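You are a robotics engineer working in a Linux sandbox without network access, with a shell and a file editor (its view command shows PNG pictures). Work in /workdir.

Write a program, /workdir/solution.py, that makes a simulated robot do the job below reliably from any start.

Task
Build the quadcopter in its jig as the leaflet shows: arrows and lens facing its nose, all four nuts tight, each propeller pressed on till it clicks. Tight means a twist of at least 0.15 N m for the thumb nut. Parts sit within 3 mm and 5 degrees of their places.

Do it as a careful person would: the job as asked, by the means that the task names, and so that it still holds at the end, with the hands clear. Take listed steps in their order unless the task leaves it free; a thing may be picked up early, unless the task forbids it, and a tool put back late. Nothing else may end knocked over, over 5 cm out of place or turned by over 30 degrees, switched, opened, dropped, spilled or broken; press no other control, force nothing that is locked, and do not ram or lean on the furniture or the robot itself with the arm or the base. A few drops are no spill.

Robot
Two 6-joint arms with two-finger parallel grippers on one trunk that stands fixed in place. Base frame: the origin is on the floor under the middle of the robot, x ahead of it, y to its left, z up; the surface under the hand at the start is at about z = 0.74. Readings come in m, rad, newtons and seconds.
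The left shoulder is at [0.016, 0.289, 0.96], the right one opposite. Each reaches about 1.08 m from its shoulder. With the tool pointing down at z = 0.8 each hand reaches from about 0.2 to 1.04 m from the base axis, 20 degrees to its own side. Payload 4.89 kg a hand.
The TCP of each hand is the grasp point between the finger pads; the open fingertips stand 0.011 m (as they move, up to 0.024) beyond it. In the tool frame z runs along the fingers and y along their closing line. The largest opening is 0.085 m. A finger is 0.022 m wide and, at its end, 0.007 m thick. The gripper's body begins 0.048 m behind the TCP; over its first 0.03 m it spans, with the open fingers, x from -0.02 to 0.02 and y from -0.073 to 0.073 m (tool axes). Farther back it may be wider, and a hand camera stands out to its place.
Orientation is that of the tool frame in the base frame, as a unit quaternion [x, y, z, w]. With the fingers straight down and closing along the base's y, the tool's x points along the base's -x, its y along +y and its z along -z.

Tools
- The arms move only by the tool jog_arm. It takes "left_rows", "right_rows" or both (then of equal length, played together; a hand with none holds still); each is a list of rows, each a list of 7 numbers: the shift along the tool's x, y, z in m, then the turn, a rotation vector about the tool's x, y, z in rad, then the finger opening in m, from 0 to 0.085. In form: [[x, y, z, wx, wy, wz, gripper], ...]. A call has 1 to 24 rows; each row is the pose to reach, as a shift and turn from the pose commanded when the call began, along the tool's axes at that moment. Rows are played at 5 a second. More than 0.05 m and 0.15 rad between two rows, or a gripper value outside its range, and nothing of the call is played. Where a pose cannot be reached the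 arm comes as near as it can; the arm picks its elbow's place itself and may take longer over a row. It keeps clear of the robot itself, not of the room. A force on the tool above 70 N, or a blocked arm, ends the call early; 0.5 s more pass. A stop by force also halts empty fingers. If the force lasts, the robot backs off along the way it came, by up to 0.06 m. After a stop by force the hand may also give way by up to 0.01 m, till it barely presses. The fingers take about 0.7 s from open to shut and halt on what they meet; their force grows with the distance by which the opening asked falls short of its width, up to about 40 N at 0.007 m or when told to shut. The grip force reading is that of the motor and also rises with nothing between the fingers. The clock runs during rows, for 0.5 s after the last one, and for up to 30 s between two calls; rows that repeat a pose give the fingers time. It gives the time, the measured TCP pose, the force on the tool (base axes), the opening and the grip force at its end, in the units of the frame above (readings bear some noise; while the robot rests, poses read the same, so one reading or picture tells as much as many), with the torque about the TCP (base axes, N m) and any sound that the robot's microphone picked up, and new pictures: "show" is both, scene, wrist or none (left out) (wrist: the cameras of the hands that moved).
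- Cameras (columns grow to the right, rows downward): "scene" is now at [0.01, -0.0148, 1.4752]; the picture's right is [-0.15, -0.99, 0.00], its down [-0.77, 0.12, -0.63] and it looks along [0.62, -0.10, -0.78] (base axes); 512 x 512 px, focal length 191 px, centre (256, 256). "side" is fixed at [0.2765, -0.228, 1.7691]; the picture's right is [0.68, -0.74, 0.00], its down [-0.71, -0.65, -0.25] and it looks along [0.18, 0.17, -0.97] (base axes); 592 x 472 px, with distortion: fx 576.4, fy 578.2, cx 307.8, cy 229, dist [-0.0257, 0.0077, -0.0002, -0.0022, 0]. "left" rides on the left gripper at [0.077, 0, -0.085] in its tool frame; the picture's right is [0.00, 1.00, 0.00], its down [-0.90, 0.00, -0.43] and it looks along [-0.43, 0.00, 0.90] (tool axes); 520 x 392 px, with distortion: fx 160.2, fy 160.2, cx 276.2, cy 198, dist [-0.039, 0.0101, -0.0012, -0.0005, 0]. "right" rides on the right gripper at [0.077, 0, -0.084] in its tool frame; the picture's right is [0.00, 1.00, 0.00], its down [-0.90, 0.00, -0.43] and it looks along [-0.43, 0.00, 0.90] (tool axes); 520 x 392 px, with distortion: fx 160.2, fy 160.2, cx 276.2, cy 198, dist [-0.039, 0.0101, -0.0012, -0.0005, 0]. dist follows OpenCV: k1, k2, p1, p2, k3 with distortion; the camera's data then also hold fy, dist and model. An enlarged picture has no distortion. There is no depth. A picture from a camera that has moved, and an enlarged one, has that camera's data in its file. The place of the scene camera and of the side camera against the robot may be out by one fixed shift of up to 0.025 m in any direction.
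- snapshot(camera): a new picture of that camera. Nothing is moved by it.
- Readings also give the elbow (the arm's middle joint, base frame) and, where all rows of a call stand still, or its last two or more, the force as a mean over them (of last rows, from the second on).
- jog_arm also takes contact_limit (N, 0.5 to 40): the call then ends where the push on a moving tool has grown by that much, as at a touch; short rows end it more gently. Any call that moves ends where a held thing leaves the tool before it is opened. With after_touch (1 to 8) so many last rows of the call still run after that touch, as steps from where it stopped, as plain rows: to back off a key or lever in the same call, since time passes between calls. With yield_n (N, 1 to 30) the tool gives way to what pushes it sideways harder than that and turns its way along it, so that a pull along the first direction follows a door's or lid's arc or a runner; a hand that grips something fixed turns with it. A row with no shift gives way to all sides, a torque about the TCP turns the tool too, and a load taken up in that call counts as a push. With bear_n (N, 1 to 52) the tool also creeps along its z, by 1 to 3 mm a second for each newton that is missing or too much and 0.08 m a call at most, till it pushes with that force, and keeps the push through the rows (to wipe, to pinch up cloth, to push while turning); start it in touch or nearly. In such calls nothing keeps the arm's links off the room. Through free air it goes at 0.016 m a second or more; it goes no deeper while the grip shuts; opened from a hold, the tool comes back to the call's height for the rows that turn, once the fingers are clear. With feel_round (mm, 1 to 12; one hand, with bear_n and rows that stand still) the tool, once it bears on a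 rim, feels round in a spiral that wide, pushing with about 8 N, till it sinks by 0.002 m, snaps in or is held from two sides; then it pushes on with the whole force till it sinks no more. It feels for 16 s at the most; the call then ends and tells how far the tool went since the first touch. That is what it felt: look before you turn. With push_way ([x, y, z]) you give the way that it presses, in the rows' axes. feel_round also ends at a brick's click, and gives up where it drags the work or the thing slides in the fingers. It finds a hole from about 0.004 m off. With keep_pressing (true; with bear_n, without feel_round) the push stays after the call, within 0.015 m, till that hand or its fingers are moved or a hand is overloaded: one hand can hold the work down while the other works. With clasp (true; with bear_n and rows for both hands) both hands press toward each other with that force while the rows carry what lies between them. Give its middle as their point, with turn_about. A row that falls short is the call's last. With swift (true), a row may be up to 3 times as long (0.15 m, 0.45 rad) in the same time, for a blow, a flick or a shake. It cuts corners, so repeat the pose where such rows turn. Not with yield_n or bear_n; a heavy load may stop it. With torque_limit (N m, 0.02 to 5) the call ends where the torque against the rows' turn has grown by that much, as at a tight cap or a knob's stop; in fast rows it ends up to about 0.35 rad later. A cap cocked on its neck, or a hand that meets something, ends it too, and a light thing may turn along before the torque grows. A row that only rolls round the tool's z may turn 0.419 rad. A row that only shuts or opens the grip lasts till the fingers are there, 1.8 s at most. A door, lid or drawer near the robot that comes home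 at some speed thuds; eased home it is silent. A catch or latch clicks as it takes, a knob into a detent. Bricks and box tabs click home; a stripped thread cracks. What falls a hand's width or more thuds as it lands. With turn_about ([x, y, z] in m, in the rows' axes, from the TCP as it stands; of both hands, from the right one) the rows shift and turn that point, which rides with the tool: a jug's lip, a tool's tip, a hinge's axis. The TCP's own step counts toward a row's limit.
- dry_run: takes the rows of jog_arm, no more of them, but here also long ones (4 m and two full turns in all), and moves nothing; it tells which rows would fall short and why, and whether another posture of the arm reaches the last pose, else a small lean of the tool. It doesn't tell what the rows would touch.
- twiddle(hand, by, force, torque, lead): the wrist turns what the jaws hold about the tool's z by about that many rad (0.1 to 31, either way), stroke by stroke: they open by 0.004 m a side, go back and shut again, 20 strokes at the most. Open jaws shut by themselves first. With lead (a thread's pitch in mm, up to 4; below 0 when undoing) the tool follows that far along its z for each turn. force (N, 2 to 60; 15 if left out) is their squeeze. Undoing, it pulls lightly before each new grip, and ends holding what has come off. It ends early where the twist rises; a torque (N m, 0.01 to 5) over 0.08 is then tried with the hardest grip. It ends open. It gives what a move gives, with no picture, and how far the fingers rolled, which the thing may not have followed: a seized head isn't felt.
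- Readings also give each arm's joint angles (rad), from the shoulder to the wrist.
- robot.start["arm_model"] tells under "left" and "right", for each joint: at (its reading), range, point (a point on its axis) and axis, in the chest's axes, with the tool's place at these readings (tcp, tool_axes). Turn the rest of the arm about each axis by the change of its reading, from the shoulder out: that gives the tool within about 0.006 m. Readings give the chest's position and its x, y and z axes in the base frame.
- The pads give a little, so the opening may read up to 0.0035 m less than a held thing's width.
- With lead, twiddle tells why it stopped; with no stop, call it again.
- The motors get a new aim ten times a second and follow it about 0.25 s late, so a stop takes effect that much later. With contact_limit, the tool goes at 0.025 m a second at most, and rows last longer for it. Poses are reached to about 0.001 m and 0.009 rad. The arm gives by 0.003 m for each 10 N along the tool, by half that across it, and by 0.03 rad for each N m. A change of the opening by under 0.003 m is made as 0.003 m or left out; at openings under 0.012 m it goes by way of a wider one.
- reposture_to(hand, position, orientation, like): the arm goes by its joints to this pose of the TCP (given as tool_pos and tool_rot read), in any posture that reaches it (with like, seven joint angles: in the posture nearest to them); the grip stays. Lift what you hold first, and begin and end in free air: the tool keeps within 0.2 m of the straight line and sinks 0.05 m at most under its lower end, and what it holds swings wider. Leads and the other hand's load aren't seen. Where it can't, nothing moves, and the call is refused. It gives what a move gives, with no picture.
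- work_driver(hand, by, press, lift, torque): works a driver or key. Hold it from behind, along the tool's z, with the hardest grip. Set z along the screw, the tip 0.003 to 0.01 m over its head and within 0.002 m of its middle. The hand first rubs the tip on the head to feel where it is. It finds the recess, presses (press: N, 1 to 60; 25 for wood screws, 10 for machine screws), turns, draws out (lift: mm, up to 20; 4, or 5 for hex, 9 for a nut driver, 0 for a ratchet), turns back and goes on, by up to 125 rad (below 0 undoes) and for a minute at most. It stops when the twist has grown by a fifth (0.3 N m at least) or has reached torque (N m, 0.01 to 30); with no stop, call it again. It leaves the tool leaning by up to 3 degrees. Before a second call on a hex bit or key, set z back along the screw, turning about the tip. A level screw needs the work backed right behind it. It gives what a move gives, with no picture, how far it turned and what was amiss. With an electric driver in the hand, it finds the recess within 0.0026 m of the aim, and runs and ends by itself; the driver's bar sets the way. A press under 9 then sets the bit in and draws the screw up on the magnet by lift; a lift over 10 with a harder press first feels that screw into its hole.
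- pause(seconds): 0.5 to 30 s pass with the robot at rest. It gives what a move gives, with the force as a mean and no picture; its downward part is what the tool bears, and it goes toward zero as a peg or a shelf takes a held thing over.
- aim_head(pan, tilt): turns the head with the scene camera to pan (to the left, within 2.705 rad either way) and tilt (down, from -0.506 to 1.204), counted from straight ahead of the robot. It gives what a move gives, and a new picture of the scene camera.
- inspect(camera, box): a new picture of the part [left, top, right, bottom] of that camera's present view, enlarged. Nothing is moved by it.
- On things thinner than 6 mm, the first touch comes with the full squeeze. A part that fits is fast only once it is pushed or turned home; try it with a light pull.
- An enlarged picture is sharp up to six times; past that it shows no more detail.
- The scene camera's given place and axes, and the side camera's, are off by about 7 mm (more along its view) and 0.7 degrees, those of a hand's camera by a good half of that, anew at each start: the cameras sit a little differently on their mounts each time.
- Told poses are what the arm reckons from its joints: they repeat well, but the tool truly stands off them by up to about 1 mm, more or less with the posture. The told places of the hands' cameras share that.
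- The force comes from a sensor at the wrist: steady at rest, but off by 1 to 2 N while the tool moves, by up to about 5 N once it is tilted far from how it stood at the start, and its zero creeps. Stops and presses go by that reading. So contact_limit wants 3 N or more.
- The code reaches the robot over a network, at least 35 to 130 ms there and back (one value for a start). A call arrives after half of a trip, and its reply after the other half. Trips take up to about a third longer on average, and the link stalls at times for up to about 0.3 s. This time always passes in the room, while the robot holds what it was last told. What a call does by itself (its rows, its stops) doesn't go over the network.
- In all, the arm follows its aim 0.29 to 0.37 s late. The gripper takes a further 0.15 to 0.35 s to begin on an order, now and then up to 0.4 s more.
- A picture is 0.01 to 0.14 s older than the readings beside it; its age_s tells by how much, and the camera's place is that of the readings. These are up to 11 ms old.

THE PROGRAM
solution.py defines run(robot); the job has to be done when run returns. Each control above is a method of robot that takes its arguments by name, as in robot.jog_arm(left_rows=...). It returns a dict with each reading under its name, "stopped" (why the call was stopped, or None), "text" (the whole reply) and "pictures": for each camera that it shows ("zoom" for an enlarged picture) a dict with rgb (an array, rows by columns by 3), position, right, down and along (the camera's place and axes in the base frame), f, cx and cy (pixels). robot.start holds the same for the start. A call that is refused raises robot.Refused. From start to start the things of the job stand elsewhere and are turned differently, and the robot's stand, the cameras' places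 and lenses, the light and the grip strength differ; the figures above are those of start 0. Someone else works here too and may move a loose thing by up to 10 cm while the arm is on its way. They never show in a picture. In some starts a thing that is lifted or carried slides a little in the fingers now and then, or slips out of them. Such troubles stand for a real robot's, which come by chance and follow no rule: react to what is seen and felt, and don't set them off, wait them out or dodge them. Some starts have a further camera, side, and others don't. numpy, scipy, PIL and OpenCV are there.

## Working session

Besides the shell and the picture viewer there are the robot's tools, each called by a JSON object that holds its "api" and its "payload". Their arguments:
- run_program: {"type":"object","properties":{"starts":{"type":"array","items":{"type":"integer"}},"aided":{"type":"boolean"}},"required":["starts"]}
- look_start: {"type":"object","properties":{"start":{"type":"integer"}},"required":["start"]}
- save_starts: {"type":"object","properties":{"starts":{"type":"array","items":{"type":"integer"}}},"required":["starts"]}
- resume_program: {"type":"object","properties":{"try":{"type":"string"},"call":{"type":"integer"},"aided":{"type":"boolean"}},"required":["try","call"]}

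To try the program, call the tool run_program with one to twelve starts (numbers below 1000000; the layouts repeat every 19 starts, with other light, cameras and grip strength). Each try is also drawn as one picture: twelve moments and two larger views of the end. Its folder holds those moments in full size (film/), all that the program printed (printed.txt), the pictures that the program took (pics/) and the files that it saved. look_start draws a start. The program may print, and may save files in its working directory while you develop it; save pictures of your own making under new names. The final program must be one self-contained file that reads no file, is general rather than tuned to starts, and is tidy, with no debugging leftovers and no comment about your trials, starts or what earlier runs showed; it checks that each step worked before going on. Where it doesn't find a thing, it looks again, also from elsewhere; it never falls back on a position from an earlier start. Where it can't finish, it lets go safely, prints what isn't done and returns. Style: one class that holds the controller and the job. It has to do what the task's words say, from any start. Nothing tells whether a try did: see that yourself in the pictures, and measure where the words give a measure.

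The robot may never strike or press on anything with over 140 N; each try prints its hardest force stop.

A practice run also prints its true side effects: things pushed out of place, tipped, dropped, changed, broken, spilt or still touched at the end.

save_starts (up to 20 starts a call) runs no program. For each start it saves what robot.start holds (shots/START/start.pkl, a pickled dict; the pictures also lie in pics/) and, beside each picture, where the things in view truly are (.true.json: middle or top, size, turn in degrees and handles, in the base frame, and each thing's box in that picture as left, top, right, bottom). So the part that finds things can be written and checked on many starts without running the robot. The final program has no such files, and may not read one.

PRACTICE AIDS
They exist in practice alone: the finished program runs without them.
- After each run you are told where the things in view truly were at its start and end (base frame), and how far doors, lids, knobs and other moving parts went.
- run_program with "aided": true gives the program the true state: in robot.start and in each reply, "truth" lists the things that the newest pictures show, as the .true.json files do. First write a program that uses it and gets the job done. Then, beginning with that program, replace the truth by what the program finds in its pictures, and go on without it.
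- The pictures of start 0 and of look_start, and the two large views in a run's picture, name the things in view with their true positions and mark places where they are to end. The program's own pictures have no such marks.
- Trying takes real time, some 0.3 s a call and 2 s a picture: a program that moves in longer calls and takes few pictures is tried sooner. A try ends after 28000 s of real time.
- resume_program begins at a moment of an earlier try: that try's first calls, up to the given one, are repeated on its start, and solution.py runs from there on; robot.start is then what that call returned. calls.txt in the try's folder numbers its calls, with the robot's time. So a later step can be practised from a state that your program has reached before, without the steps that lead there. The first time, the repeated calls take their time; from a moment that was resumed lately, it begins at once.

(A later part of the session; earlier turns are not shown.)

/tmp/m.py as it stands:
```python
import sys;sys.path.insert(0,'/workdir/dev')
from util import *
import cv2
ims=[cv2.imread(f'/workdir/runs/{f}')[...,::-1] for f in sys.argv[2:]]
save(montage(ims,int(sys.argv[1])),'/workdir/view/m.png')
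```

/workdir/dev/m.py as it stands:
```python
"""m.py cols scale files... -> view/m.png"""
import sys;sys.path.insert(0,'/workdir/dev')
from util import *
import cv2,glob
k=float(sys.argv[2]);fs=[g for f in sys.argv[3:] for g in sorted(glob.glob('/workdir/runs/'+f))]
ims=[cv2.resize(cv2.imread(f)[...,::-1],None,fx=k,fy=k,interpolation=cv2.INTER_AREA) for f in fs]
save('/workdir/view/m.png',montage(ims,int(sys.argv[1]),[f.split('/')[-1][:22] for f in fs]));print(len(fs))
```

```bash
cd /workdir && sed -n 421,804p src/e_job.py
```

```text
        self.set_fingers((plan.grip.width - 8) * MM)
        self.loose.remove(part)
        hand.load = Load(part, plan, Pose(self.tool.inv()(plan.pick.p) * [1, 0, 1]) @ plan.grasp.inv())
        if not (-3.6 < self.width / MM - plan.grip.width < 1.6 and self.measure_load(lifted=False)):
            self.let_go()
            raise Setback(f"the {part.kind.name} was not gripped squarely")

    def measure_load(self, lifted=True):
        """Finds from a picture how the part lies in the fingers. Tells whether the picture bears that out.

        Just gripped, its height is known and its place is sought. Once lifted, it can only slide down, tip or spin.
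        """
        load, tool = self.hand.load, self.tool
        kind = load.part.kind
        view = self.look_at(Part(kind, tool @ load.held))
        expected = view.camera @ load.seen if lifted else tool @ load.held
        across, pivot = tool.R[:, 1], tool(Z * 0.018)
        down = unit(across * across[2] - Z)
        axes = np.stack([np.cross(across, down), across, down], 1)
        if lifted:
            room, play = [0.1 * MM, 0.4 * MM, 2 * MM], 0.015 if kind is ARM else 0.002
            twists = [(0, 0), (-0.1, 0), (0.1, 0)] + [(0, -0.08), (0, 0.08)] * (kind in PROPELLERS)
            guesses = [(drop * MM, pitch, spin) for drop in (0, 3, 6) for pitch, spin in twists]
        else:
            room, play = [1.5 * MM, MM, 0.05 * MM], 0.002 if np.abs(expected.R[2]).max() > 0.999 else 0.05
            guesses = [(0, 0, 0)]
        fits = []
        for drop, pitch, spin in guesses:
            start = expected.turned(pitch * across + spin * down, pivot).shifted(drop * down)
            stiffness = leeway(room, [0.002, 0.1 if pitch else play, 0.02], axes, pivot + drop * down - start.p)
            pose, support = fit_edges(kind.model, start, [view], (1.5, 1, 0.6, 0.4, 0.3), stiffness)
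            fits.append((support - 0.05 * bool(pitch) - 5 * drop, pose))
        pose = max(fits, key=lambda fit: fit[0])[1]
        load.held, load.seen = tool.inv() @ pose, view.camera.inv() @ pose
        return colour_fit(kind.model, pose, [view]) > 0.3

    def unload(self):
        """Counts the held part as loose again, where it now is."""
        load, self.hand.load = self.hand.load, None
        load.part.pose = self.tool @ load.held
        self.loose.append(load.part)
        return load.part

    def let_go(self):
        opening = max(self.hand.load.plan.opening, self.width + 0.005)
        self.unload()
        self.set_fingers(opening)
        self.move(self.hand.aim.backed(STANDOFF), 0.012, hold=1)

    def set_down(self, target):
        """Stands the held part on the bench."""
        load = self.hand.load
        place = target @ load.held.inv()
        self.travel(place.shifted(Z * 0.03))
        self.move(place.shifted(Z * 0.012), 0.005, contact_limit=5)
        self.shift(-Z * 0.015, 1.5 * MM, contact_limit=4)
        self.let_go()

    def put_aside(self):
        """Sets the held part down on a free place, either way up that the hand has held it."""
        load, planner = self.hand.load, self.planner()
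        part, grasp, sites = load.part, load.held.inv(), self.free_sites(load.part)
        options = [planner.set_down(part.kind, grasp, load.plan.opening, pose.R[2], drop, some, self.hand.heading(self.hand.aim))
                   for pose in (load.plan.target, part.pose) for some in (sites[::2], sites[1::2]) for drop in (0, 0.006, 0.012)]
        for cost, target in sorted(options, key=lambda option: option[0]):
            if target and self.in_reach([target @ grasp]):
                return self.set_down(target)
        raise Setback(f"there is no room for the {part.kind.name}")

    # ------------------------------------------------------------ fitting a part

    def load_height(self):
        """How far over the frame the held part is, in mm."""
        return (self.hand.frame.inv() @ self.tool @ self.hand.load.held).p[2] / MM

    def lower(self, seat):
        """Lowers the held part till it bears, slowly where it may meet something. Returns its height."""
        height = top = self.load_height()
        poses = []
        while height > seat.rest - 2:
            height -= 1.5 if min(abs(height - seat.entry - 1), abs(height - seat.rest)) < 5 else 4
            poses.append(self.hand.aim.shifted(Z * (height - top) * MM))
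        self.play(poses, contact_limit=7)
        return self.load_height()

    def work_down(self, seat, spiral):
        """Lowers the held part, feels for the way in if it stays on top, and pushes it on if it binds."""
        height = self.lower(seat)
        if height > seat.inside:
            self.play([self.hand.aim] * 2, bear_n=9, feel_round=spiral)
            height = self.lower(seat)
        for force in (9, 12, 15):
            if seat.rest + 2 < height < seat.inside:
                self.play([self.hand.aim] * 5, bear_n=force)
                height = self.lower(seat)
        return height

    def insert(self, seat):
        """Brings the held part down onto its posts, pins, shaft or cradle. Tells whether it went all the way."""
        load = self.hand.load

        def hover():
            return Pose(self.hand.frame(seat.pose_at(HOVER).p), load.plan.target.R) @ load.held.inv()

        if seat.carrier:
            self.travel(hover() @ Pose([-0.008, 0.026, -0.008]))
            self.measure_shaft(seat)
            self.move(hover().backed(0.008))
        self.travel(hover())
        for spiral in (2, 3, 4):
            if not self.measure_load():
                raise Setback(f"the {seat.name} has shifted in the fingers")
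            self.settle(hover())
            height = self.work_down(seat, spiral)
            if height < seat.inside:
                return height < seat.rest + 2.6
            self.shift(Z * (HOVER - height) * MM, 0.006, hold=1)
        raise Setback(f"the {seat.name} does not go in")

    def measure_shaft(self, seat):
        """Moves a propeller's seat to where a picture shows its motor."""
        frame, motor = self.hand.frame, np.array([MOTOR, 0, 20]) * MM
        view = self.look((frame @ seat.carrier.pose)(motor), 0.03)
        view.block(seat.kind.model, self.tool @ self.hand.load.held)
        arm, support = fit_edges(ARM.model, frame @ seat.carrier.pose, [view], (2, 1.5, 1, 0.6, 0.4),
                                 leeway([MM, MM, 0.05 * MM], [0.0005, 0.0005, 0.02]))
        if support > 0.2:
            seat.x, seat.y, _ = (frame.inv() @ arm)(motor) / MM

    def screw_down(self):
        """Turns the held nut till it is tight. Tells whether it came tight."""
        hand = self.hand
        self.unload()
        for _ in range(6):
            stopped = self.call("twiddle", hand=hand.name, by=31, force=20, torque=NUT_TORQUE, lead=NUT_PITCH)["stopped"]
            hand.aim, hand.opening = self.tool, self.width
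            if stopped:
                break
        self.move(hand.aim.backed(STANDOFF), 0.012, hold=1)
        return "torque asked for" in (stopped or "")

    def press_home(self, seat):
        """Pushes on a propeller's hub with the shut fingers. Tells whether it clicked."""
        hand, clicks = self.hand, self.clicks
        over = pointing_down(hand.frame(seat.pose_at(seat.height + 26 + reach(0)).p), hand.heading(hand.aim))
        self.travel(over.backed(0.02))
        self.set_fingers(0)
        self.settle(over)
        if self.shift(-Z * 0.014, 1.5 * MM, contact_limit=5):
            for force in (15, 25, 35, 45):
                self.play([hand.aim] * 6, bear_n=force)
                if self.clicks > clicks:
                    break
        self.move(over.backed(0.03), 0.01, hold=2)
        self.set_fingers(0.04)
        return self.clicks > clicks

    def fasten(self, seat, part):
        """Leaves a part in its seat, screwed or pressed home if it needs that, and checks it by a picture."""
        if seat.kind is NUT:
            seat.fast = self.screw_down()
        elif self.hand.load:
            self.let_go()
        if seat.carrier:
            seat.fast |= self.press_home(seat)
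        model, part.pose = part.kind.model, upright(self.hand.frame(seat.pose_at(seat.height).p), part.pose.yaw)
        views = [self.look_at(part)]
        part.pose, part.support = fit_edges(model, part.pose, views, (2, 1.5, 1, 0.6, 0.4),
                                            leeway([2 * MM, 2 * MM, 0.02 * MM], [0.0005, 0.0005, 0.05]))
        part.colour = colour_fit(model, part.pose, views)
        self.accept(seat, part, 0.6)

    def accept(self, seat, part, share):
        """Counts a part as fitted if it was measured to be home."""
        pose = self.hand.frame.inv() @ part.pose
        if part.likely and seat.holds(pose, share):
            self.loose.remove(part)
            seat.pose = pose
        return seat.pose is not None

    # ------------------------------------------------------------ keeping the work in its jig

    def stack(self):
        """One model of the frame and of what is fitted on it, but for the arms and propellers."""
        return joined([(BARE_FRAME, Pose())] + [(seat.kind.model, seat.pose_at(seat.height)) for seat in self.seats
                                               if seat.pose and seat.kind not in (ARM, *PROPELLERS)])

    def measure_work(self, arms):
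        """Measures these arms anew from above. Returns how far the frame has strayed from its place."""
        hand, home, stack = self.hand, self.hand.frame, self.stack()
        hand.opening = WIDE_OPEN
        self.travel(hand.viewpoint(home(Z * 0.01), 0.25, 0.08, 0), hold=2)
        view = self.look(home(Z * 0.01), 0.112)
        fingers = view.blockers

        def best_fit(model, starts, blockers, shift, twist):
            view.blockers = fingers + blockers
            stiffness = leeway([shift, shift, 0.1 * MM], [0.001, 0.001, twist])
            return max((fit_edges(model, start, [view], (2, 1.5, 1, 0.6, 0.4), stiffness) for start in starts),
                       key=lambda fit: fit[1])[0]

        frame = best_fit(stack, [home.shifted([x, y, 0]) for x, y in itertools.product((0, -0.004, 0.004), repeat=2)],
                         [(ARM.model, home @ arm.pose) for arm in arms], 2 * MM, 0.02)
        for arm in arms:
            riders = [(seat.kind.model, upright(np.array([MOTOR, 0, seat.height]) * MM))
                      for seat in self.seats if seat.carrier is arm and seat.pose]
            starts = [frame @ arm.pose_at(0) @ upright(yaw=yaw) for yaw in (0, -0.05, 0.05, -0.1, 0.1)]
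            arm.pose = home.inv() @ best_fit(joined([(ARM.model, Pose())] + riders), starts, [(stack, frame)], 0.4 * MM, 0.04)
        return home.inv()(frame.p)

    def handiest(self, point, yaw, opening):
        """The better of the two ways to bring the fingers down at a point."""
        tools = [pointing_down(point + Z * reach(opening / MM) * MM, yaw + half) for half in around(2)]
        costs = self.planner().cost(tools, opening)
        if costs.min() >= 100:
            raise Setback("there is no room for the fingers")
        return tools[np.argmin(costs)]

    def push_frame(self, strayed):
        """Pushes the frame back to the far stops of its jig, so that it drops between them."""
        home, points, axis = self.hand.frame, self.stack().points, np.argmax(np.abs(strayed[:2]))
        outward, way = np.eye(3)[axis] * np.sign(strayed[axis]), abs(strayed[axis]) + 0.006
        edge = (points @ outward)[np.abs(points[:, 1 - axis]) < 0.009].max()
        tool = self.handiest(home(outward * (edge + way + 0.010) - Z * 0.004), home.yaw + axis * np.pi / 2, 0.0)
        self.approach(tool, 0.0)
        self.shift(-home.R @ outward * way, MM, hold=1, contact_limit=6)
        self.move(tool, 0.003)
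        self.move(tool.backed(STANDOFF), 0.012)

    def square_up(self):
        """Keeps the frame between its stops and each motor over its rest. Tells whether they were seen to be there."""
        arms = [seat for seat in self.seats if seat.kind is ARM and seat.pose]
        for allowed in (1.5 * MM, 2.1 * MM, 2.5 * MM):
            strayed = self.measure_work(arms)
            swings = {arm: abs(arm.pose_at(0).inv()(arm.pose(X * MOTOR * MM))[1]) for arm in arms}
            if np.abs(strayed).max() < allowed and max(swings.values(), default=0) < allowed:
                return True
            with contextlib.suppress(Setback):
                if np.abs(strayed).max() >= allowed:
                    self.push_frame(strayed)
                    continue
                for arm in (arm for arm in arms if swings[arm] >= allowed):
                    home, opening = self.hand.frame @ arm.pose_at(0), 0.040 + 2 * swings[arm]
                    self.pinch(self.handiest(home([MOTOR * MM, 0, 0.012]), home.yaw, opening), opening, 0.025)
        return False

    # ------------------------------------------------------------ the job

    def hand_for(self, part):
        y = part.middle[1] + 0.06 * self.hand.side
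        near, far = self.hands[::-1] if y > 0 else self.hands
        return far if part.tries % 3 == 2 and abs(y) < 0.2 else near

    def in_the_way(self, seat):
        """The loose parts that lie where this seat's part or a later one of its kind is to go, or else the fingers."""
        frame = self.hand.frame
        outlines = [cv2.convexHull((frame @ other.pose_at(0))(other.kind.model.corners)[:, :2].astype(np.float32))
                    for other in self.seats if other.kind is seat.kind and not other.pose]
        parts = [part for part in self.loose
                 if any(z > frame.p[2] + (seat.height - 20) * MM and cv2.pointPolygonTest(outline, (x, y), True) > -0.012
                        for outline in outlines for x, y, z in part.pose(part.kind.model.corners)[::3].tolist())]
        home = frame @ seat.pose_at(seat.height)
        if parts or self.planner().to_seat(Part(seat.kind, home), home):
            return parts
        gaps = {part: np.linalg.norm(part.middle - home(np.array(seat.kind.tips[0]) * MM)) for part in self.loose}
        return [part for part, gap in gaps.items() if gap == min(gaps.values()) < 0.07]

    def choose(self, seat):
        """The part to move next for a seat: one that is in its way, or the handiest of its kind."""
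        if blockers := self.in_the_way(seat):
            return min(blockers, key=lambda part: (part.kind is seat.kind, part.tries))
        if not any(part.kind is seat.kind for part in self.loose):
            self.survey()
        parts = sorted((part for part in self.loose if part.kind is seat.kind),
                       key=lambda part: -part.colour - part.support - 0.5 * (part.pose.R[2, 2] > 0.98))
        if not parts:
            raise Setback(f"no {seat.kind.name} was found")
        needed = sum(other.kind is seat.kind and not other.pose for other in self.seats)
        place = (self.hand.frame @ seat.pose_at(0)).p
        return min(parts[:needed], key=lambda part: part.tries + 0.5 * (self.hand_for(part) is not self.hand)
                   + np.linalg.norm(part.middle - place))

    def advance(self, seat):
        """Moves one part: into the seat if it can, else to where it helps most."""
        self.square_up()
        part = self.choose(seat)
        self.use(self.hand_for(part))
        part.tries += 1
        wanted = seat if part.kind is seat.kind else None
        self.measure(part, wanted)
        if wanted and self.accept(seat, part, 1.0):
            return
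        plan = self.plan(part, wanted)
        if wanted and seat.carries(self.hand.frame.inv() @ part.pose) and plan and plan.fits:
            if seat.kind is NUT:
                self.grip(part, plan)
            return self.fasten(seat, part)
        if plan:
            self.carry(part, plan, seat)
        else:
            self.make_room(part)

    def carry(self, part, plan, seat=None):
        self.grip(part, plan)
        if self.shift(Z * 0.025, 0.005, contact_limit=15):
            raise Setback(f"the {part.kind.name} is caught")
        if plan.fits:
            seat.fast = False
            if self.insert(seat):
                self.fasten(seat, part)
            else:
                self.let_go()
        else:
            self.set_down(plan.target)
            part.tries = 0

    def make_room(self, part):
        """For a part that the fingers cannot get at: moves a neighbour, or turns the part by a pinch."""
        def distance(other):
            return np.linalg.norm(other.middle - part.middle)

        neighbours = [other for other in self.loose if other is not part and distance(other) < 0.04 + other.kind.model.radius]
        if neighbours and part.tries % 2:
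            neighbour = min(neighbours, key=lambda other: distance(other) + 0.03 * other.tries)
            neighbour.tries += 1
            self.measure(neighbour, None)
            if plan := self.plan(neighbour, None):
                return self.carry(neighbour, plan)
        for tool, opening in self.planner(without=part).pinches(part):
            if self.in_reach([tool.backed(STANDOFF), tool]):
                return self.pinch(tool, opening, 0.008)
        raise Setback(f"the {part.kind.name} cannot be reached")

    def recover(self):
        """After a setback: comes clear, empties the hand and looks at what lies about."""
        place = self.tool.p
        self.rise()
        if self.hand.load:
            self.put_aside()
        if self.bench and self.bench.seen.any():
            with contextlib.suppress(Setback):
                self.look_round(place)

    def retry(self, step, attempts, done=lambda: True):
        """Repeats a step till it has gone through and the work is done."""
        trouble = None
        for _ in range(attempts):
            try:
                if trouble:
                    self.recover()
                trouble = None
                step()
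            except Setback as setback:
                trouble = setback
                print(f"Setback: {setback}")
            if not trouble and done():
                return
        raise trouble or Setback("too many tries")

    def finish(self):
        """Leaves both hands empty and clear of the work."""
        for action in (self.rise, lambda: self.hand.load and self.put_aside(), self.park):
            try:
                action()
            except (Setback, self.robot.Refused):
                self.hand.load = None
                self.set_fingers(self.width + 0.008)

    def build(self):
        square = False
        try:
            self.set_up()
            for seat in self.seats:
                self.retry(lambda: self.advance(seat), 20, lambda: seat.pose)
            square = self.square_up()
        except (Setback, self.robot.Refused) as trouble:
            print(f"Stopped: {trouble}")
        self.finish()
        undone = [seat.name for seat in self.seats if not seat.pose] + ["squaring it up in the jig"] * (not square)
        print(f"Not done: {', '.join(undone)}" if undone else "The quadcopter is built.")


def run(robot):
    QuadcopterBuilder(robot).build()
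```

```bash
cd /workdir && sed -n 125,162p runs/015_start112/log.txt | cut -c1-260; ls runs/015_start112 | sed -n 20,50p | tr '\n' ' '
```

```text
 375.6 c262  == camera
 382.9 c265    WORK l [ 0.2 -0.5] [-1.2  0.5 -1.3 -1.3]
 382.9 c265    chose left camera [214.0 -123.9 -1.0] tilt 179.9 yaw -144.9 c1.45 s0.50 l0.34
 387.5 c268    reloc 1 camera [214.0 -124.4 -1.5] tilt 179.9 yaw -145.1 c1.40 s0.60 l0.25
 387.5 c270    plan cost 43.4 MAT w24 open 33 tilt 55 head -2.54 tip [-1.5  0.  15.3] -> [41.3 -120.3 -4.8] tilt 90.1 yaw -127.2 tilt 35 head -2.75
 391.9 c273    reloc 2 camera [214.3 -124.4 -1.8] tilt 179.8 yaw -145.2 c1.55 s0.55 l0.46
 391.9 c274    plan cost 45.5 MAT w24 open 33 tilt 45 head -2.54 tip [-0.3  0.  14.8] -> [118.7 -184.8 -4.8] tilt 90.1 yaw -127.2 tilt 45 head -1.96
 402.8 c277    reloc 3 camera [213.6 -124.3 -0.8] tilt 179.8 yaw -145.2 c1.47 s0.48 l0.34
 402.8 c278    plan cost 44.2 MAT w27 open 36 tilt 40 head -0.97 tip [ 4.5 -2.7 14. ] -> [7.0 -106.3 -1.8] tilt 90.0 yaw -112.1 tilt 50 head -0.39
 416.6 c282    settle miss [-0.3  0.5 -0. ]
 420.1 c285    gripped d [ 1.3 -0.5 -1. ] [-1.  -0.1 -1.3] own c1.16 s0.53 F[-1.7  0.5  5.1] w26.8 g31
 431.0 c289     # jog_arm {'contact_limit': 4} stopped in row 10 (left hand): touch tip z -12.6 F[ 0.8 -0.8 -1.4] w26.8 g31
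 434.3 c291    set down camera [8.0 -106.5 0.2] tilt 90.2 yaw -112.0 c1.47 s0.48 l0.34
 434.3 c291  == camera
 437.8 c293    WORK l [ 0.2 -0.4] [-1.2  0.5 -1.3 -1.3]
 437.8 c293    chose left camera [8.0 -106.5 0.2] tilt 90.2 yaw -112.0 c1.47 s0.48 l0.34
 442.1 c296    reloc 1 camera [7.4 -106.6 0.5] tilt 90.0 yaw -111.8 c1.45 s0.58 l0.15
 442.1 c298    plan cost 15.0 MAT w27 open 36 tilt 45 head -0.39 tip [ 4.5 -3.5 13.5] -> [-24.9 -121.6 -14.0] tilt 0.1 yaw -112.1 tilt 45 head -0.39
 447.5 c301    reloc 2 camera [7.6 -106.6 -1.1] tilt 90.1 yaw -111.7 c1.44 s0.53 l0.38
 447.5 c302    plan cost 15.0 MAT w27 open 36 tilt 45 head -0.39 tip [ 4.5 -3.5 13.5] -> [-24.9 -121.6 -14.0] tilt 0.1 yaw -112.1 tilt 45 head -0.39
 455.5 c304    reloc 3 camera [7.5 -106.5 -1.4] tilt 90.0 yaw -111.0 c1.34 s0.50 l0.42
 455.5 c305    plan cost 15.0 MAT w27 open 36 tilt 45 head -0.37 tip [ 4.5 -3.5 13.5] -> [-24.9 -121.6 -14.0] tilt 0.1 yaw -112.1 tilt 45 head -0.39
 463.7 c308    settle miss [-0.1  0.5 -0.2]
 467.2 c311    gripped d [-0.1 -0.1  0.1] [-1.5  0.  -1.5] own c0.26 s0.41 F[-1.2  0.7  2.2] w27.1 g31
 470.7 c313  !! SETBACK in grip : the camera was not gripped squarely
 470.7 c313  RECOVER; last located camera [7.5 -106.5 -1.4] tilt 90.0 yaw -111.0 c1.34 s0.50 l0.42
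 477.0 c317  == camera
 478.9 c319    WORK l [ 0.3 -0.3] [-1.1  0.7 -1.4 -1.4]
 478.9 c319    chose left camera [7.3 -107.5 -1.3] tilt 90.2 yaw -108.9 c1.34 s0.50 l0.42
 483.3 c322    reloc 1 camera [6.9 -108.0 -0.1] tilt 90.0 yaw -111.2 c1.44 s0.57 l0.08
 483.3 c324    plan cost 15.0 MAT w27 open 36 tilt 45 head -0.38 tip [ 4.5 -3.5 13.5] -> [-24.9 -121.6 -14.0] tilt 0.1 yaw -112.1 tilt 45 head -0.39
 488.6 c327    reloc 2 camera [7.0 -108.0 -0.9] tilt 90.1 yaw -111.1 c1.52 s0.55 l0.40
 488.6 c328    plan cost 15.0 MAT w27 open 36 tilt 45 head -0.37 tip [ 4.5 -3.5 13.5] -> [-28.9 -121.6 -14.0] tilt 0.1 yaw -112.1 tilt 45 head -0.39
 496.5 c330    reloc 3 camera [6.9 -107.9 -1.6] tilt 90.0 yaw -110.8 c1.30 s0.51 l0.38
 496.5 c331    plan cost 15.0 MAT w27 open 36 tilt 45 head -0.37 tip [ 4.5 -3.5 13.5] -> [-28.9 -121.6 -14.0] tilt 0.1 yaw -112.1 tilt 45 head -0.39
 505.0 c334    settle miss [0.1 0.6 0.3]
 508.5 c337    gripped d [ 1.4 -1.5 -1.3] [ 0.6 -0.   0.5] own c-0.28 s0.35 F[-0.8  0.5  2. ] w26.8 g31
 512.0 c339  !! SETBACK in grip : the camera was not gripped squarely
s0058_id.jpg s0059_id.jpg s0060_id.jpg s0061_id.jpg s0064_id.jpg s0065_id.jpg s0066_id.jpg s0069_id.jpg s0070_id.jpg s0077_loc_thumb_nut.jpg s0081_loc_thumb_nut.jpg s0089_grip_thumb_nut.jpg s0100_loc_motor_arm.jpg s0104_loc_motor_arm.jpg s0112_grip_motor_arm.jpg s0115_held_motor_arm.jpg s0121_seat_motor_arm.jpg s0126_loc_motor_arm.jpg s0130_loc_motor_arm.jpg s0138_grip_motor_arm.jpg s0141_held_motor_arm.jpg s0146_seat_motor_arm.jpg s0148_work.jpg s0160_loc_motor_arm.jpg s0164_loc_motor_arm.jpg s0172_grip_motor_arm.jpg s0175_held_motor_arm.jpg s0181_seat_motor_arm.jpg s0186_loc_motor_arm.jpg s0188_id.jpg s0191_loc_motor_arm.jpg 
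```

```bash
cd /workdir && ls runs/015_start112 | grep -n "camera" | head -24 | tr '\n' ' '; python dev/m.py 4 0.7 '015_start112/s0304_loc*' '015_start112/s0311_grip*' '015_start112/s0337_grip*' '015_start112/s0357*' '015_start112/s0393_grip*' '015_start112/s0285_grip*' '015_start112/s0277*' '015_start112/s0301*'
```

```text
65:s0268_loc_camera.jpg 66:s0273_loc_camera.jpg 67:s0277_loc_camera.jpg 68:s0285_grip_camera.jpg 69:s0296_loc_camera.jpg 70:s0301_loc_camera.jpg 71:s0304_loc_camera.jpg 73:s0311_grip_camera.jpg 74:s0322_loc_camera.jpg 75:s0327_loc_camera.jpg 76:s0330_loc_camera.jpg 78:s0337_grip_camera.jpg 79:s0349_loc_camera.jpg 80:s0354_loc_camera.jpg 84:s0377_loc_camera.jpg 85:s0382_loc_camera.jpg 86:s0385_loc_camera.jpg 88:s0393_grip_camera.jpg 89:s0404_loc_camera.jpg 90:s0409_loc_camera.jpg 91:s0412_loc_camera.jpg 93:s0420_grip_camera.jpg 94:s0432_loc_camera.jpg 95:s0437_loc_camera.jpg 8
```

View /workdir/view/m.png

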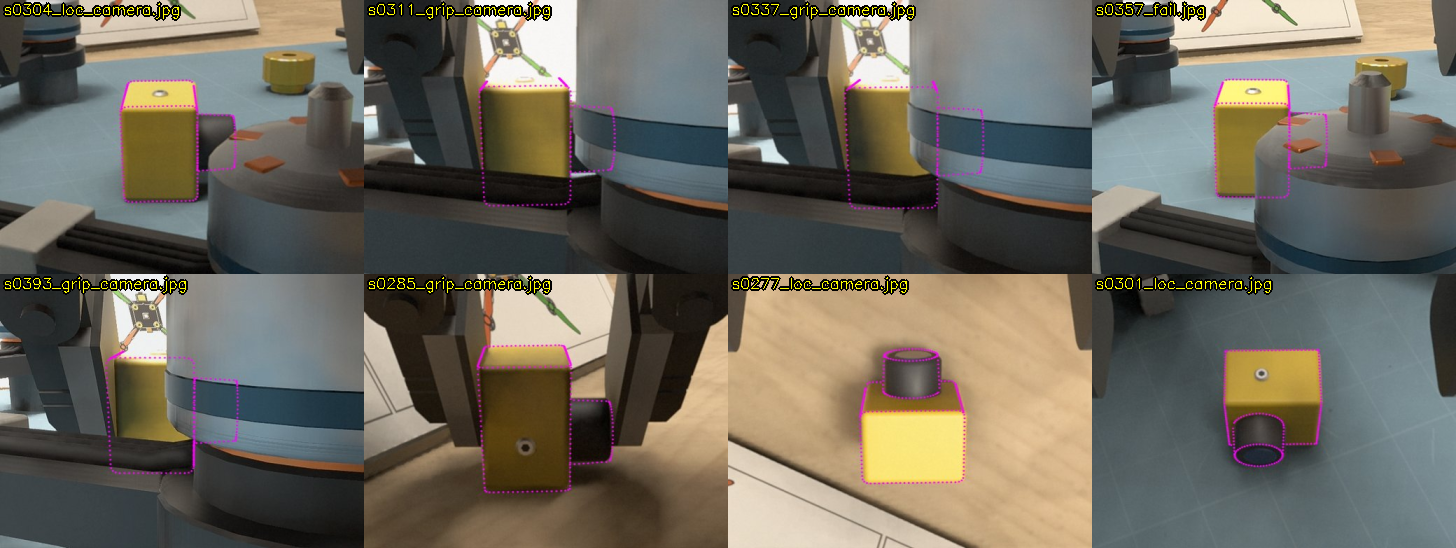

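```bash
cd /workdir && cat src/d_bench.py
```

```text
# ---------------------------------------------------------------- the hand and the bench

MAX_TILT = np.radians(56)


def reach(opening):
    """How far the fingertips stand beyond the TCP at an opening, both in mm."""
    return np.interp(opening, [0, 12, 25, 40, 60, 85], [23.2, 23.7, 23.7, 22.3, 18.8, 11])


@cache
def hand_model(opening):
    """The fingers in the tool frame, at an opening in whole mm."""
    tip, half = reach(opening), opening / 2
    solids = []
    for side in (1, -1):
        solids += [Solid(oblong(22, 7, 0, side * (half + 3.5)), tip - 38, tip, "grey"),
                   Solid(oblong(15, 7, 0, side * (half + 10.5)), tip - 41, tip - 6, "grey"),
                   Solid(oblong(32, 34, 0, side * (half + 18)), -48, tip - 39, "grey")]
    return Model(solids, 3)


def palm_points():
    palm = Model([Solid(oblong(44, 154), -90, -46, "grey"), Solid(oblong(50, 60, -34), -130, -75, "grey"),
                  Solid(oblong(84, 60, 61), -130, -77, "grey"), Solid(circle(46, sides=12), -290, -92, "grey")], 10)
    return np.concatenate([palm.points, palm.scatter(250)[0]])


PALM = palm_points()


def hull(opening):
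    return np.concatenate([hand_model(round(opening / MM)).points, PALM]).astype(np.float32)


class Bench:
    """A map of the bench round the jig in cells of 1 mm: the mat, the leaflet and whatever else was seen."""

    SHAPE = np.array([950, 1300])

    def __init__(self, frame):
        self.origin = frame.p[:2] - [0.4, 0.65]
        self.mat_level = frame.p[2] - MAT_BELOW_FRAME
        self.table_level = self.mat_level - MAT_THICKNESS
        self.seen = np.zeros(self.SHAPE, bool)
        self.colours = np.full(self.SHAPE, KNOWN, np.uint8)
        outline = self.cells(frame(np.c_[oblong(*MAT_SIZE), np.zeros(4)]))[:, ::-1].copy()
        self.mat = cv2.fillConvexPoly(np.zeros(self.SHAPE, np.uint8), outline, 1) > 0
        self.ground = np.where(self.mat, self.mat_level, self.table_level).astype(np.float32)
        self.leaflet = np.zeros(self.SHAPE, np.float32)

    def cells(self, points):
        return np.clip((np.asarray(points)[..., :2] - self.origin) / MM, 0, self.SHAPE - 1).astype(np.int32)

    def levels(self, point, radius):
        """The heights of the bench round a point, lowest first."""
        cells = self.cells(circle(radius, *point[:2], sides=8))
        return np.unique(self.ground[cells[:, 0], cells[:, 1]]).tolist()

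    def record(self, view):
        """Notes what a picture from above shows, except where the hand hides the bench."""
        span = self.cells(view.on_level(np.array([(0, 0), (0, 1), (1, 0), (1, 1)]) * view.size, self.table_level))
        window = tuple(slice(a, b + 1) for a, b in zip(span.min(0), span.max(0)))
        ground = np.stack(np.mgrid[window], -1) * MM + self.origin
        pixels = view.pixels(np.dstack([ground, self.ground[window]]))
        u, v = np.moveaxis(np.clip(np.round(pixels), 0, view.size - 1).astype(int), -1, 0)
        fresh = view.inside(pixels) & ~view.behind_hand[v, u]
        self.colours[window][fresh] = view.colours[v, u][fresh]
        self.seen[window] |= fresh

    def outline_leaflet(self):
        """Large pale things behind the mat are taken as walls that lean back from their foot."""
        pale = np.isin(self.colours, (GREY, PALE, WHITE)) & ~np.maximum.accumulate(self.mat[::-1].any(1))[::-1, None]
        _, labels, stats, _ = cv2.connectedComponentsWithStats(cv2.morphologyEx(pale.astype(np.uint8), cv2.MORPH_OPEN, disc(3)))
        large = np.flatnonzero(stats[1:, cv2.CC_STAT_AREA] > 600) + 1
        depth = np.cumsum(np.maximum.accumulate(np.isin(labels, large), 0), 0)
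        self.leaflet = np.where(depth > 0, self.table_level + np.minimum(0.01 + 2 * MM * depth, 0.27), 0).astype(np.float32)

    def draw(self, things):
        """The heights of known things, given as (model, pose)."""
        tops = np.zeros(self.SHAPE, np.float32)
        for corners in sorted((pose(s.corners) for model, pose in things for s in model.solids), key=lambda c: c[:, 2].max()):
            cv2.fillConvexPoly(tops, cv2.convexHull(self.cells(corners)[:, ::-1].copy()), float(corners[:, 2].max()))
        return tops


class Obstacles:
    """The bench with given things on it, as heights that the hand has to stay above."""

    MARGINS, COSTS = (1, 2, 5, 12), np.array([100, 5, 1.5, 0.4, 8])

    def __init__(self, bench, things):
        self.bench, ground = bench, bench.ground
        solid = np.maximum.reduce([ground, bench.leaflet, bench.draw(things)])
        strange = cv2.morphologyEx((~np.isin(bench.colours, (MAT, WOOD, KNOWN))).astype(np.uint8), cv2.MORPH_OPEN,
                                   np.ones((4, 4), np.uint8))
        guessed = np.where(bench.seen, strange * (ground + np.where(bench.mat, 0.018, 0.04)), ground + 0.08)
        self.maps = np.stack([cv2.dilate(solid, disc(margin)) for margin in self.MARGINS]
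                             + [cv2.dilate(guessed.astype(np.float32), disc(2))], -1)
        self.maps[..., 2:4] += np.where(self.maps[..., 2:4] > bench.mat_level + 0.02, np.float32([0.002, 0.008]), 0)

    def cost(self, poses, points):
        """For each pose of a body of points, how near it comes to things: 100 or more is a collision."""
        costs = []
        for first in range(0, len(poses), 300):
            R = np.array([pose.R for pose in poses[first:first + 300]], np.float32)
            p = np.array([pose.p for pose in poses[first:first + 300]], np.float32)
            world = points @ R.transpose(0, 2, 1) + p[:, None]
            cells = self.bench.cells(world)
            touch = self.maps[cells[..., 0], cells[..., 1]] > world[..., 2:] - 0.4 * MM
            costs.append(touch.any(1) @ self.COSTS)
        return np.concatenate(costs) if costs else np.zeros(0)

    def dropped(self, model, pose):
        """Where a thing first meets something if it falls straight down."""
        points = pose(model.points)
        cells = self.bench.cells(points)
        return pose.shifted(Z * np.max(self.maps[cells[:, 0], cells[:, 1], 0] - points[:, 2]))

    def free_sites(self, radius, near, reserved):
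        """Roomy places for a part of that radius with their costs, best first, none on the reserved things."""
        bench = self.bench
        free = (self.maps[..., [0, 4]].max(-1) < bench.ground + 0.002) & (bench.draw(reserved) == 0)
        room = cv2.distanceTransform(free.astype(np.uint8), cv2.DIST_L2, 5)[::4, ::4] * MM - min(radius, 0.03)
        places = np.dstack([np.stack(np.mgrid[:bench.SHAPE[0]:4, :bench.SHAPE[1]:4], -1) * MM + bench.origin,
                            bench.ground[::4, ::4]])
        off_mat = cv2.distanceTransform((~bench.mat).astype(np.uint8), cv2.DIST_L2, 5)[::4, ::4] * MM
        merit = np.minimum(room, 0.032) - 0.04 * np.linalg.norm(places - near, axis=-1) - 0.2 * off_mat
        merit[(room < 0.004) | (off_mat > 0.12) | (np.linalg.norm(places - near, axis=-1) < 0.03)] = -np.inf
        sites = []
        while len(sites) < 12 and np.isfinite(merit.max()):
            best = np.unravel_index(np.argmax(merit), merit.shape)
            sites.append((places[best], 150 * (0.032 - merit[best])))
            merit[np.linalg.norm(places - places[best], axis=-1) < 0.04] = -np.inf
        return sites


# ---------------------------------------------------------------- grasps

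@dataclass
class Plan:
    cost: float
    grip: Grip
    opening: float
    grasp: Pose         # of the tool, from the part
    pick: Pose          # of the tool
    target: Pose        # of the part
    fits: bool          # whether the part goes to its seat, or to a better place on the mat

    def __lt__(self, other):
        return self.cost < other.cost


def split_turn(R):
    """A tool's orientation as its heading about the vertical and its tilt away from straight down."""
    tilt = swing(-Z, R[:, 2])
    return Pose(R=turn(-tilt) @ R @ DOWN).yaw, tilt


@dataclass(eq=False)
class Hand:
    """What is known of one arm and its camera."""
    name: str
    side: int                   # 1 for the left, -1 for the right
    shoulder: np.ndarray
    lens: View                  # its camera's whole picture
    eye: Pose                   # of its camera as told, from the tool
    aim: Pose                   # as last commanded
    opening: float
    mount: Pose = field(default_factory=Pose)   # of its camera as measured, from eye
    cast: tuple = (0, 0)        # its camera's colour cast
    frame: Pose = None          # the quadcopter's frame as this arm reckons it
    load: "Load" = None

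    def bearing(self, point):
        """The hand's heading at that point when its last joint is in the middle of its range."""
        dx, dy = point[:2] - self.shoulder[:2]
        return np.arctan2(dy, dx) + self.side * np.arcsin(min(1, 0.134 / np.hypot(dx, dy)))

    def heading(self, tool):
        """The tool's heading, counted so that the last joint need not pass its end between two of them."""
        return self.bearing(tool.p) + wrap(split_turn(tool.R)[0] - self.bearing(tool.p))

    def cramp(self, tool):
        """By how much the wrist comes too near to the shoulder or the trunk for the arm to fold."""
        wrist = tool.backed(0.243).p
        least = np.interp(wrist[2], [1.01, 1.12], [0.29, 0.23])
        return max(0, least - np.linalg.norm(wrist[:2] - self.shoulder[:2])) + 0.15 * max(0, 0.24 - wrist[0])

    def line(self, start, goal, step=0.045):
        """Poses one row apart that lead from start to goal."""
        heading, tilt = self.heading(start), split_turn(start.R)[1]
        shift, roll, lean = goal.p - start.p, self.heading(goal) - heading, split_turn(goal.R)[1] - tilt
        count = int(np.ceil(max(np.linalg.norm(shift) / step, (abs(roll) + np.linalg.norm(lean)) / 0.13) - 1e-6))
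        return [Pose(start.p + share * shift, turn(tilt + share * lean) @ turn(Z * (heading + share * roll)) @ DOWN)
                for share in np.arange(1, count + 1) / max(count, 1)]

    def viewpoint(self, point, distance, lean, heading):
        """The tool's pose from which the camera sees the point from that far, and that far off the vertical."""
        camera = upright(point, heading)(distance * np.array([-np.sin(lean), 0, np.cos(lean)]))
        return pointing_down(camera, heading) @ Pose(-self.eye.p)


@dataclass
class Load:
    part: Part
    plan: Plan
    held: Pose          # of the part, from the tool
    seen: Pose = None   # of the part, from the camera


def turning_grasps(part):
    """Tilted grasps of a part as it lies, each with a cost and a side that it can then be set down to have up."""
    kind, spins = part.kind, [0.0]
    if not kind.symmetry:
        up = part.pose.R[2]
        spins = around(12)[:6] if abs(up[2]) > 0.99 else np.arctan2(up[1], up[0]) + np.array([0, -0.25, 0.25])
    across, deep = np.meshgrid(np.arange(-12, 12.5) * MM, np.arange(-4, 18, 0.5) * MM, indexing="ij")
    for spin, grip in itertools.product(spins, kind.grips):
        spun, middle = upright(yaw=spin), grip.patch.mean(0)
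        sky = (part.pose @ spun).R[2]
        if abs(sky @ grip.axis) > 0.75:
            continue
        corners, points = kind.model.corners - middle, kind.model.scatter(600)[0] - middle
        beyond = np.abs(points @ grip.axis) / MM - grip.width / 2
        fingers = hand_model(round(grip.width + 9)).corners - Z * reach(grip.width) * MM
        down = unit(-sky + (sky @ grip.axis) * grip.axis)
        for along in (turn(grip.axis * pitch) @ down for pitch in np.radians(np.arange(-55, 56, 5))):
            R = np.stack([np.cross(grip.axis, along), grip.axis, along], 1)
            tips = across[..., None] * R[:, 0] + deep[..., None] * along
            x, _, z = ((grip.patch - middle) @ R).T
            cover = np.mean((np.abs(x - across[..., None]) < 9.5 * MM) & (z < deep[..., None] - 0.5 * MM), -1)
            x, _, z = (points @ R).T
            in_the_way = z + np.where((beyond > 0.5) & (beyond < 19), -MM, 0.055)
            deepest = np.where(np.abs(x - across[:, :1]) < np.where(beyond > 0.5, 0.013, 0.024), in_the_way, 1).min(1)

            def room(up, tips=tips, fingers=fingers @ R.T, corners=corners):
                return (tips @ up + (fingers @ up).min() - (corners @ up).min()) / MM

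            usable = (cover > min(0.3, 0.6 * cover.max())) & (deep < deepest[:, None]) & (room(sky) > 0.9)
            for (up, turns_left), limit in itertools.product(kind.rests, np.radians([55, 50, 40])):
                askew = max(0, angle_between(along, -up) - limit)
                if askew > (not turns_left) * kind.slack + 1e-6 or (askew < 1e-6 and limit < 0.9):
                    continue
                up = turn(unit(swing(up, -along)) * askew) @ up
                drop = np.maximum(0, 1.2 - room(up))
                costs = np.where(usable & (drop < 4 + 10 * kind.slack),
                                 6 * (1 - np.minimum(cover, 0.9)) + 1.2 * drop + np.hypot(100 * across, 20 * deep), np.inf)
                shallow = [costs, costs - np.minimum(room(sky), 5), np.where(room(sky) > 15.5, costs, np.inf)]
                for k in {np.argmin(some) for some in shallow if np.isfinite(some.min())}:
                    cost = costs.flat[k] + 20 * turns_left + 12 * askew + 2 * angle_between(along, -up) ** 2
                    for yaw in around(2):
                        grasp = spun @ Pose(middle + tips.reshape(-1, 3)[k], R) @ upright(-Z * reach(grip.width) * MM, yaw)
                        yield cost, grip, grasp, spun.R @ up, drop.flat[k] * MM


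class Planner:
    """Chooses where one hand takes a part and where it puts it."""

    def __init__(self, obstacles, hand):
        self.obstacles, self.hand, self.heading = obstacles, hand, hand.heading

    def cost(self, tools, opening):
        """Nearness to things, and awkwardness for the arm, of each of these tool poses."""
        costs = self.obstacles.cost(tools, hull(opening))
        for k in np.flatnonzero(costs < 100):
            tool = tools[k]
            roll, tilt = abs(self.heading(tool) - self.hand.bearing(tool.p)), angle_between(tool.R[:, 2], -Z)
            costs[k] += 0.15 * roll ** 2 + 2 * tilt ** 2 + 400 * self.hand.cramp(tool)
            costs[k] += 100 * (roll > 2.95 - 0.3 * tilt or tilt > MAX_TILT)
        return costs

    def openings(self, grip):
        return [((grip.width + 9) * MM, 0.0), ((grip.width + 5) * MM, 2.0)]

    def to_seat(self, part, target):
        """Ways to take the part straight to its seat."""
        kind, plans = part.kind, []
        grip = kind.grips[0]
        for rank, tip in enumerate(kind.tips):
            grasps = [pointing_down((np.array(tip) + Z * reach(grip.width)) * MM, yaw) for yaw in around(kind.headings)]
            targets = [target @ upright(yaw=yaw) for yaw in around(kind.symmetry or kind.headings)]
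            picks = [part.pose @ grasp for grasp in grasps]
            for opening, tightness in self.openings(grip):
                for grasp, pick, pick_cost in zip(grasps, picks, self.cost(picks, opening)):
                    if pick_cost >= 100:
                        continue
                    places = [target @ grasp for target in targets]
                    costs = self.cost(places, opening) + [0.1 * abs(self.heading(p) - self.heading(pick)) for p in places]
                    if costs.min() < 100:
                        plans.append(Plan(pick_cost + tightness + 1.5 * rank + min(costs.min(), 3), grip, opening, grasp,
                                          pick, targets[np.argmin(costs)], True))
        return plans

    def pinches(self, part):
        """Tool poses and openings that straddle a small part anyhow: shutting the fingers turns it square to them."""
        if part.kind.model.radius > 0.025:
            return []
        corners, opening = part.pose(part.kind.model.corners), 2 * part.kind.model.radius + 0.003
        tools, penalties = [], []
        for yaw, pitch, offset, rise in itertools.product(around(24), (0, -0.4, 0.4), np.arange(-12, 13, 3) * MM, (2, 6)):
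            tips = np.r_[part.middle[:2], corners[:, 2].min() + (rise + 11 * abs(pitch)) * MM]
            tools.append(pointing_down(tips, yaw) @ Pose(X * offset, turn(Y * pitch)) @ Pose(-Z * reach(20) * MM))
            penalties.append(600 * abs(offset) + 0.5 * rise + 4 * abs(pitch))
        costs = self.cost(tools, opening)
        return [(tools[k], opening) for k in np.argsort(costs + penalties)[:12] if costs[k] < 100]

    def set_down(self, kind, grasp, opening, up, drop, sites, heading):
        """The cost and the part's pose for the best way to let it go with that side up, so far over a site."""
        resting = Pose(R=turn(swing(up, Z)))
        resting.p = -np.r_[resting(kind.model.centre)[:2], resting(kind.model.corners)[:, 2].min() - drop]
        targets = [upright(site, yaw) @ resting for site, _ in sites for yaw in around(16)]
        tools = [target @ grasp for target in targets]
        costs = self.cost(tools, opening) + self.obstacles.cost([t.shifted(Z * MM) for t in targets], kind.model.points)
        costs += np.repeat([cost for _, cost in sites], 16) + [0.2 * abs(self.heading(tool) - heading) for tool in tools]
        if abs(up[2]) < 0.1:
            ahead = [Pose(t(kind.model.centre), DOWN).turned(Z * np.arctan2(-t.R[1, 2], -t.R[0, 2]), t(kind.model.centre))
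                     @ Pose(R=turn(-Y * 0.85)) @ Pose(-Z * 0.028) for t in targets]
            costs += 2 * np.minimum(self.cost(ahead, opening), 15)
        return (costs.min(), targets[np.argmin(costs)]) if targets else (np.inf, None)

    def to_bench(self, part, sites):
        """Ways to move the part to a free place, as near to upright as one move gets it. A few of each sort."""
        options, picks = list(turning_grasps(part)), []
        for grip in part.kind.grips:
            own = [option for option in options if option[1] is grip]
            for opening, tightness in self.openings(grip):
                costs = self.cost([part.pose @ option[2] for option in own], opening)
                picks += [(cost + extra + tightness, opening, *rest) for (cost, *rest), extra in zip(own, costs) if extra < 100]
        plans, tried = [], []
        for cost, opening, grip, grasp, up, drop in sorted(picks, key=lambda pick: pick[0]):
            pick = part.pose @ grasp
            if len(plans) >= 10 or len(tried) >= 40:
                break
            if any(up @ other > 0.97 and np.linalg.norm(pick.step_to(like)[3:]) < 0.25 + 0.35 * found - 0.2 * (not found)
                   for other, like, found in tried):
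                continue
            extra, target = self.set_down(part.kind, grasp, opening, up, drop, sites, self.heading(pick))
            tried.append((up, pick, extra < 100))
            if extra < 100:
                plans.append(Plan(cost + min(extra, 12) + 10, grip, opening, grasp, pick, target, False))
        return plans
```

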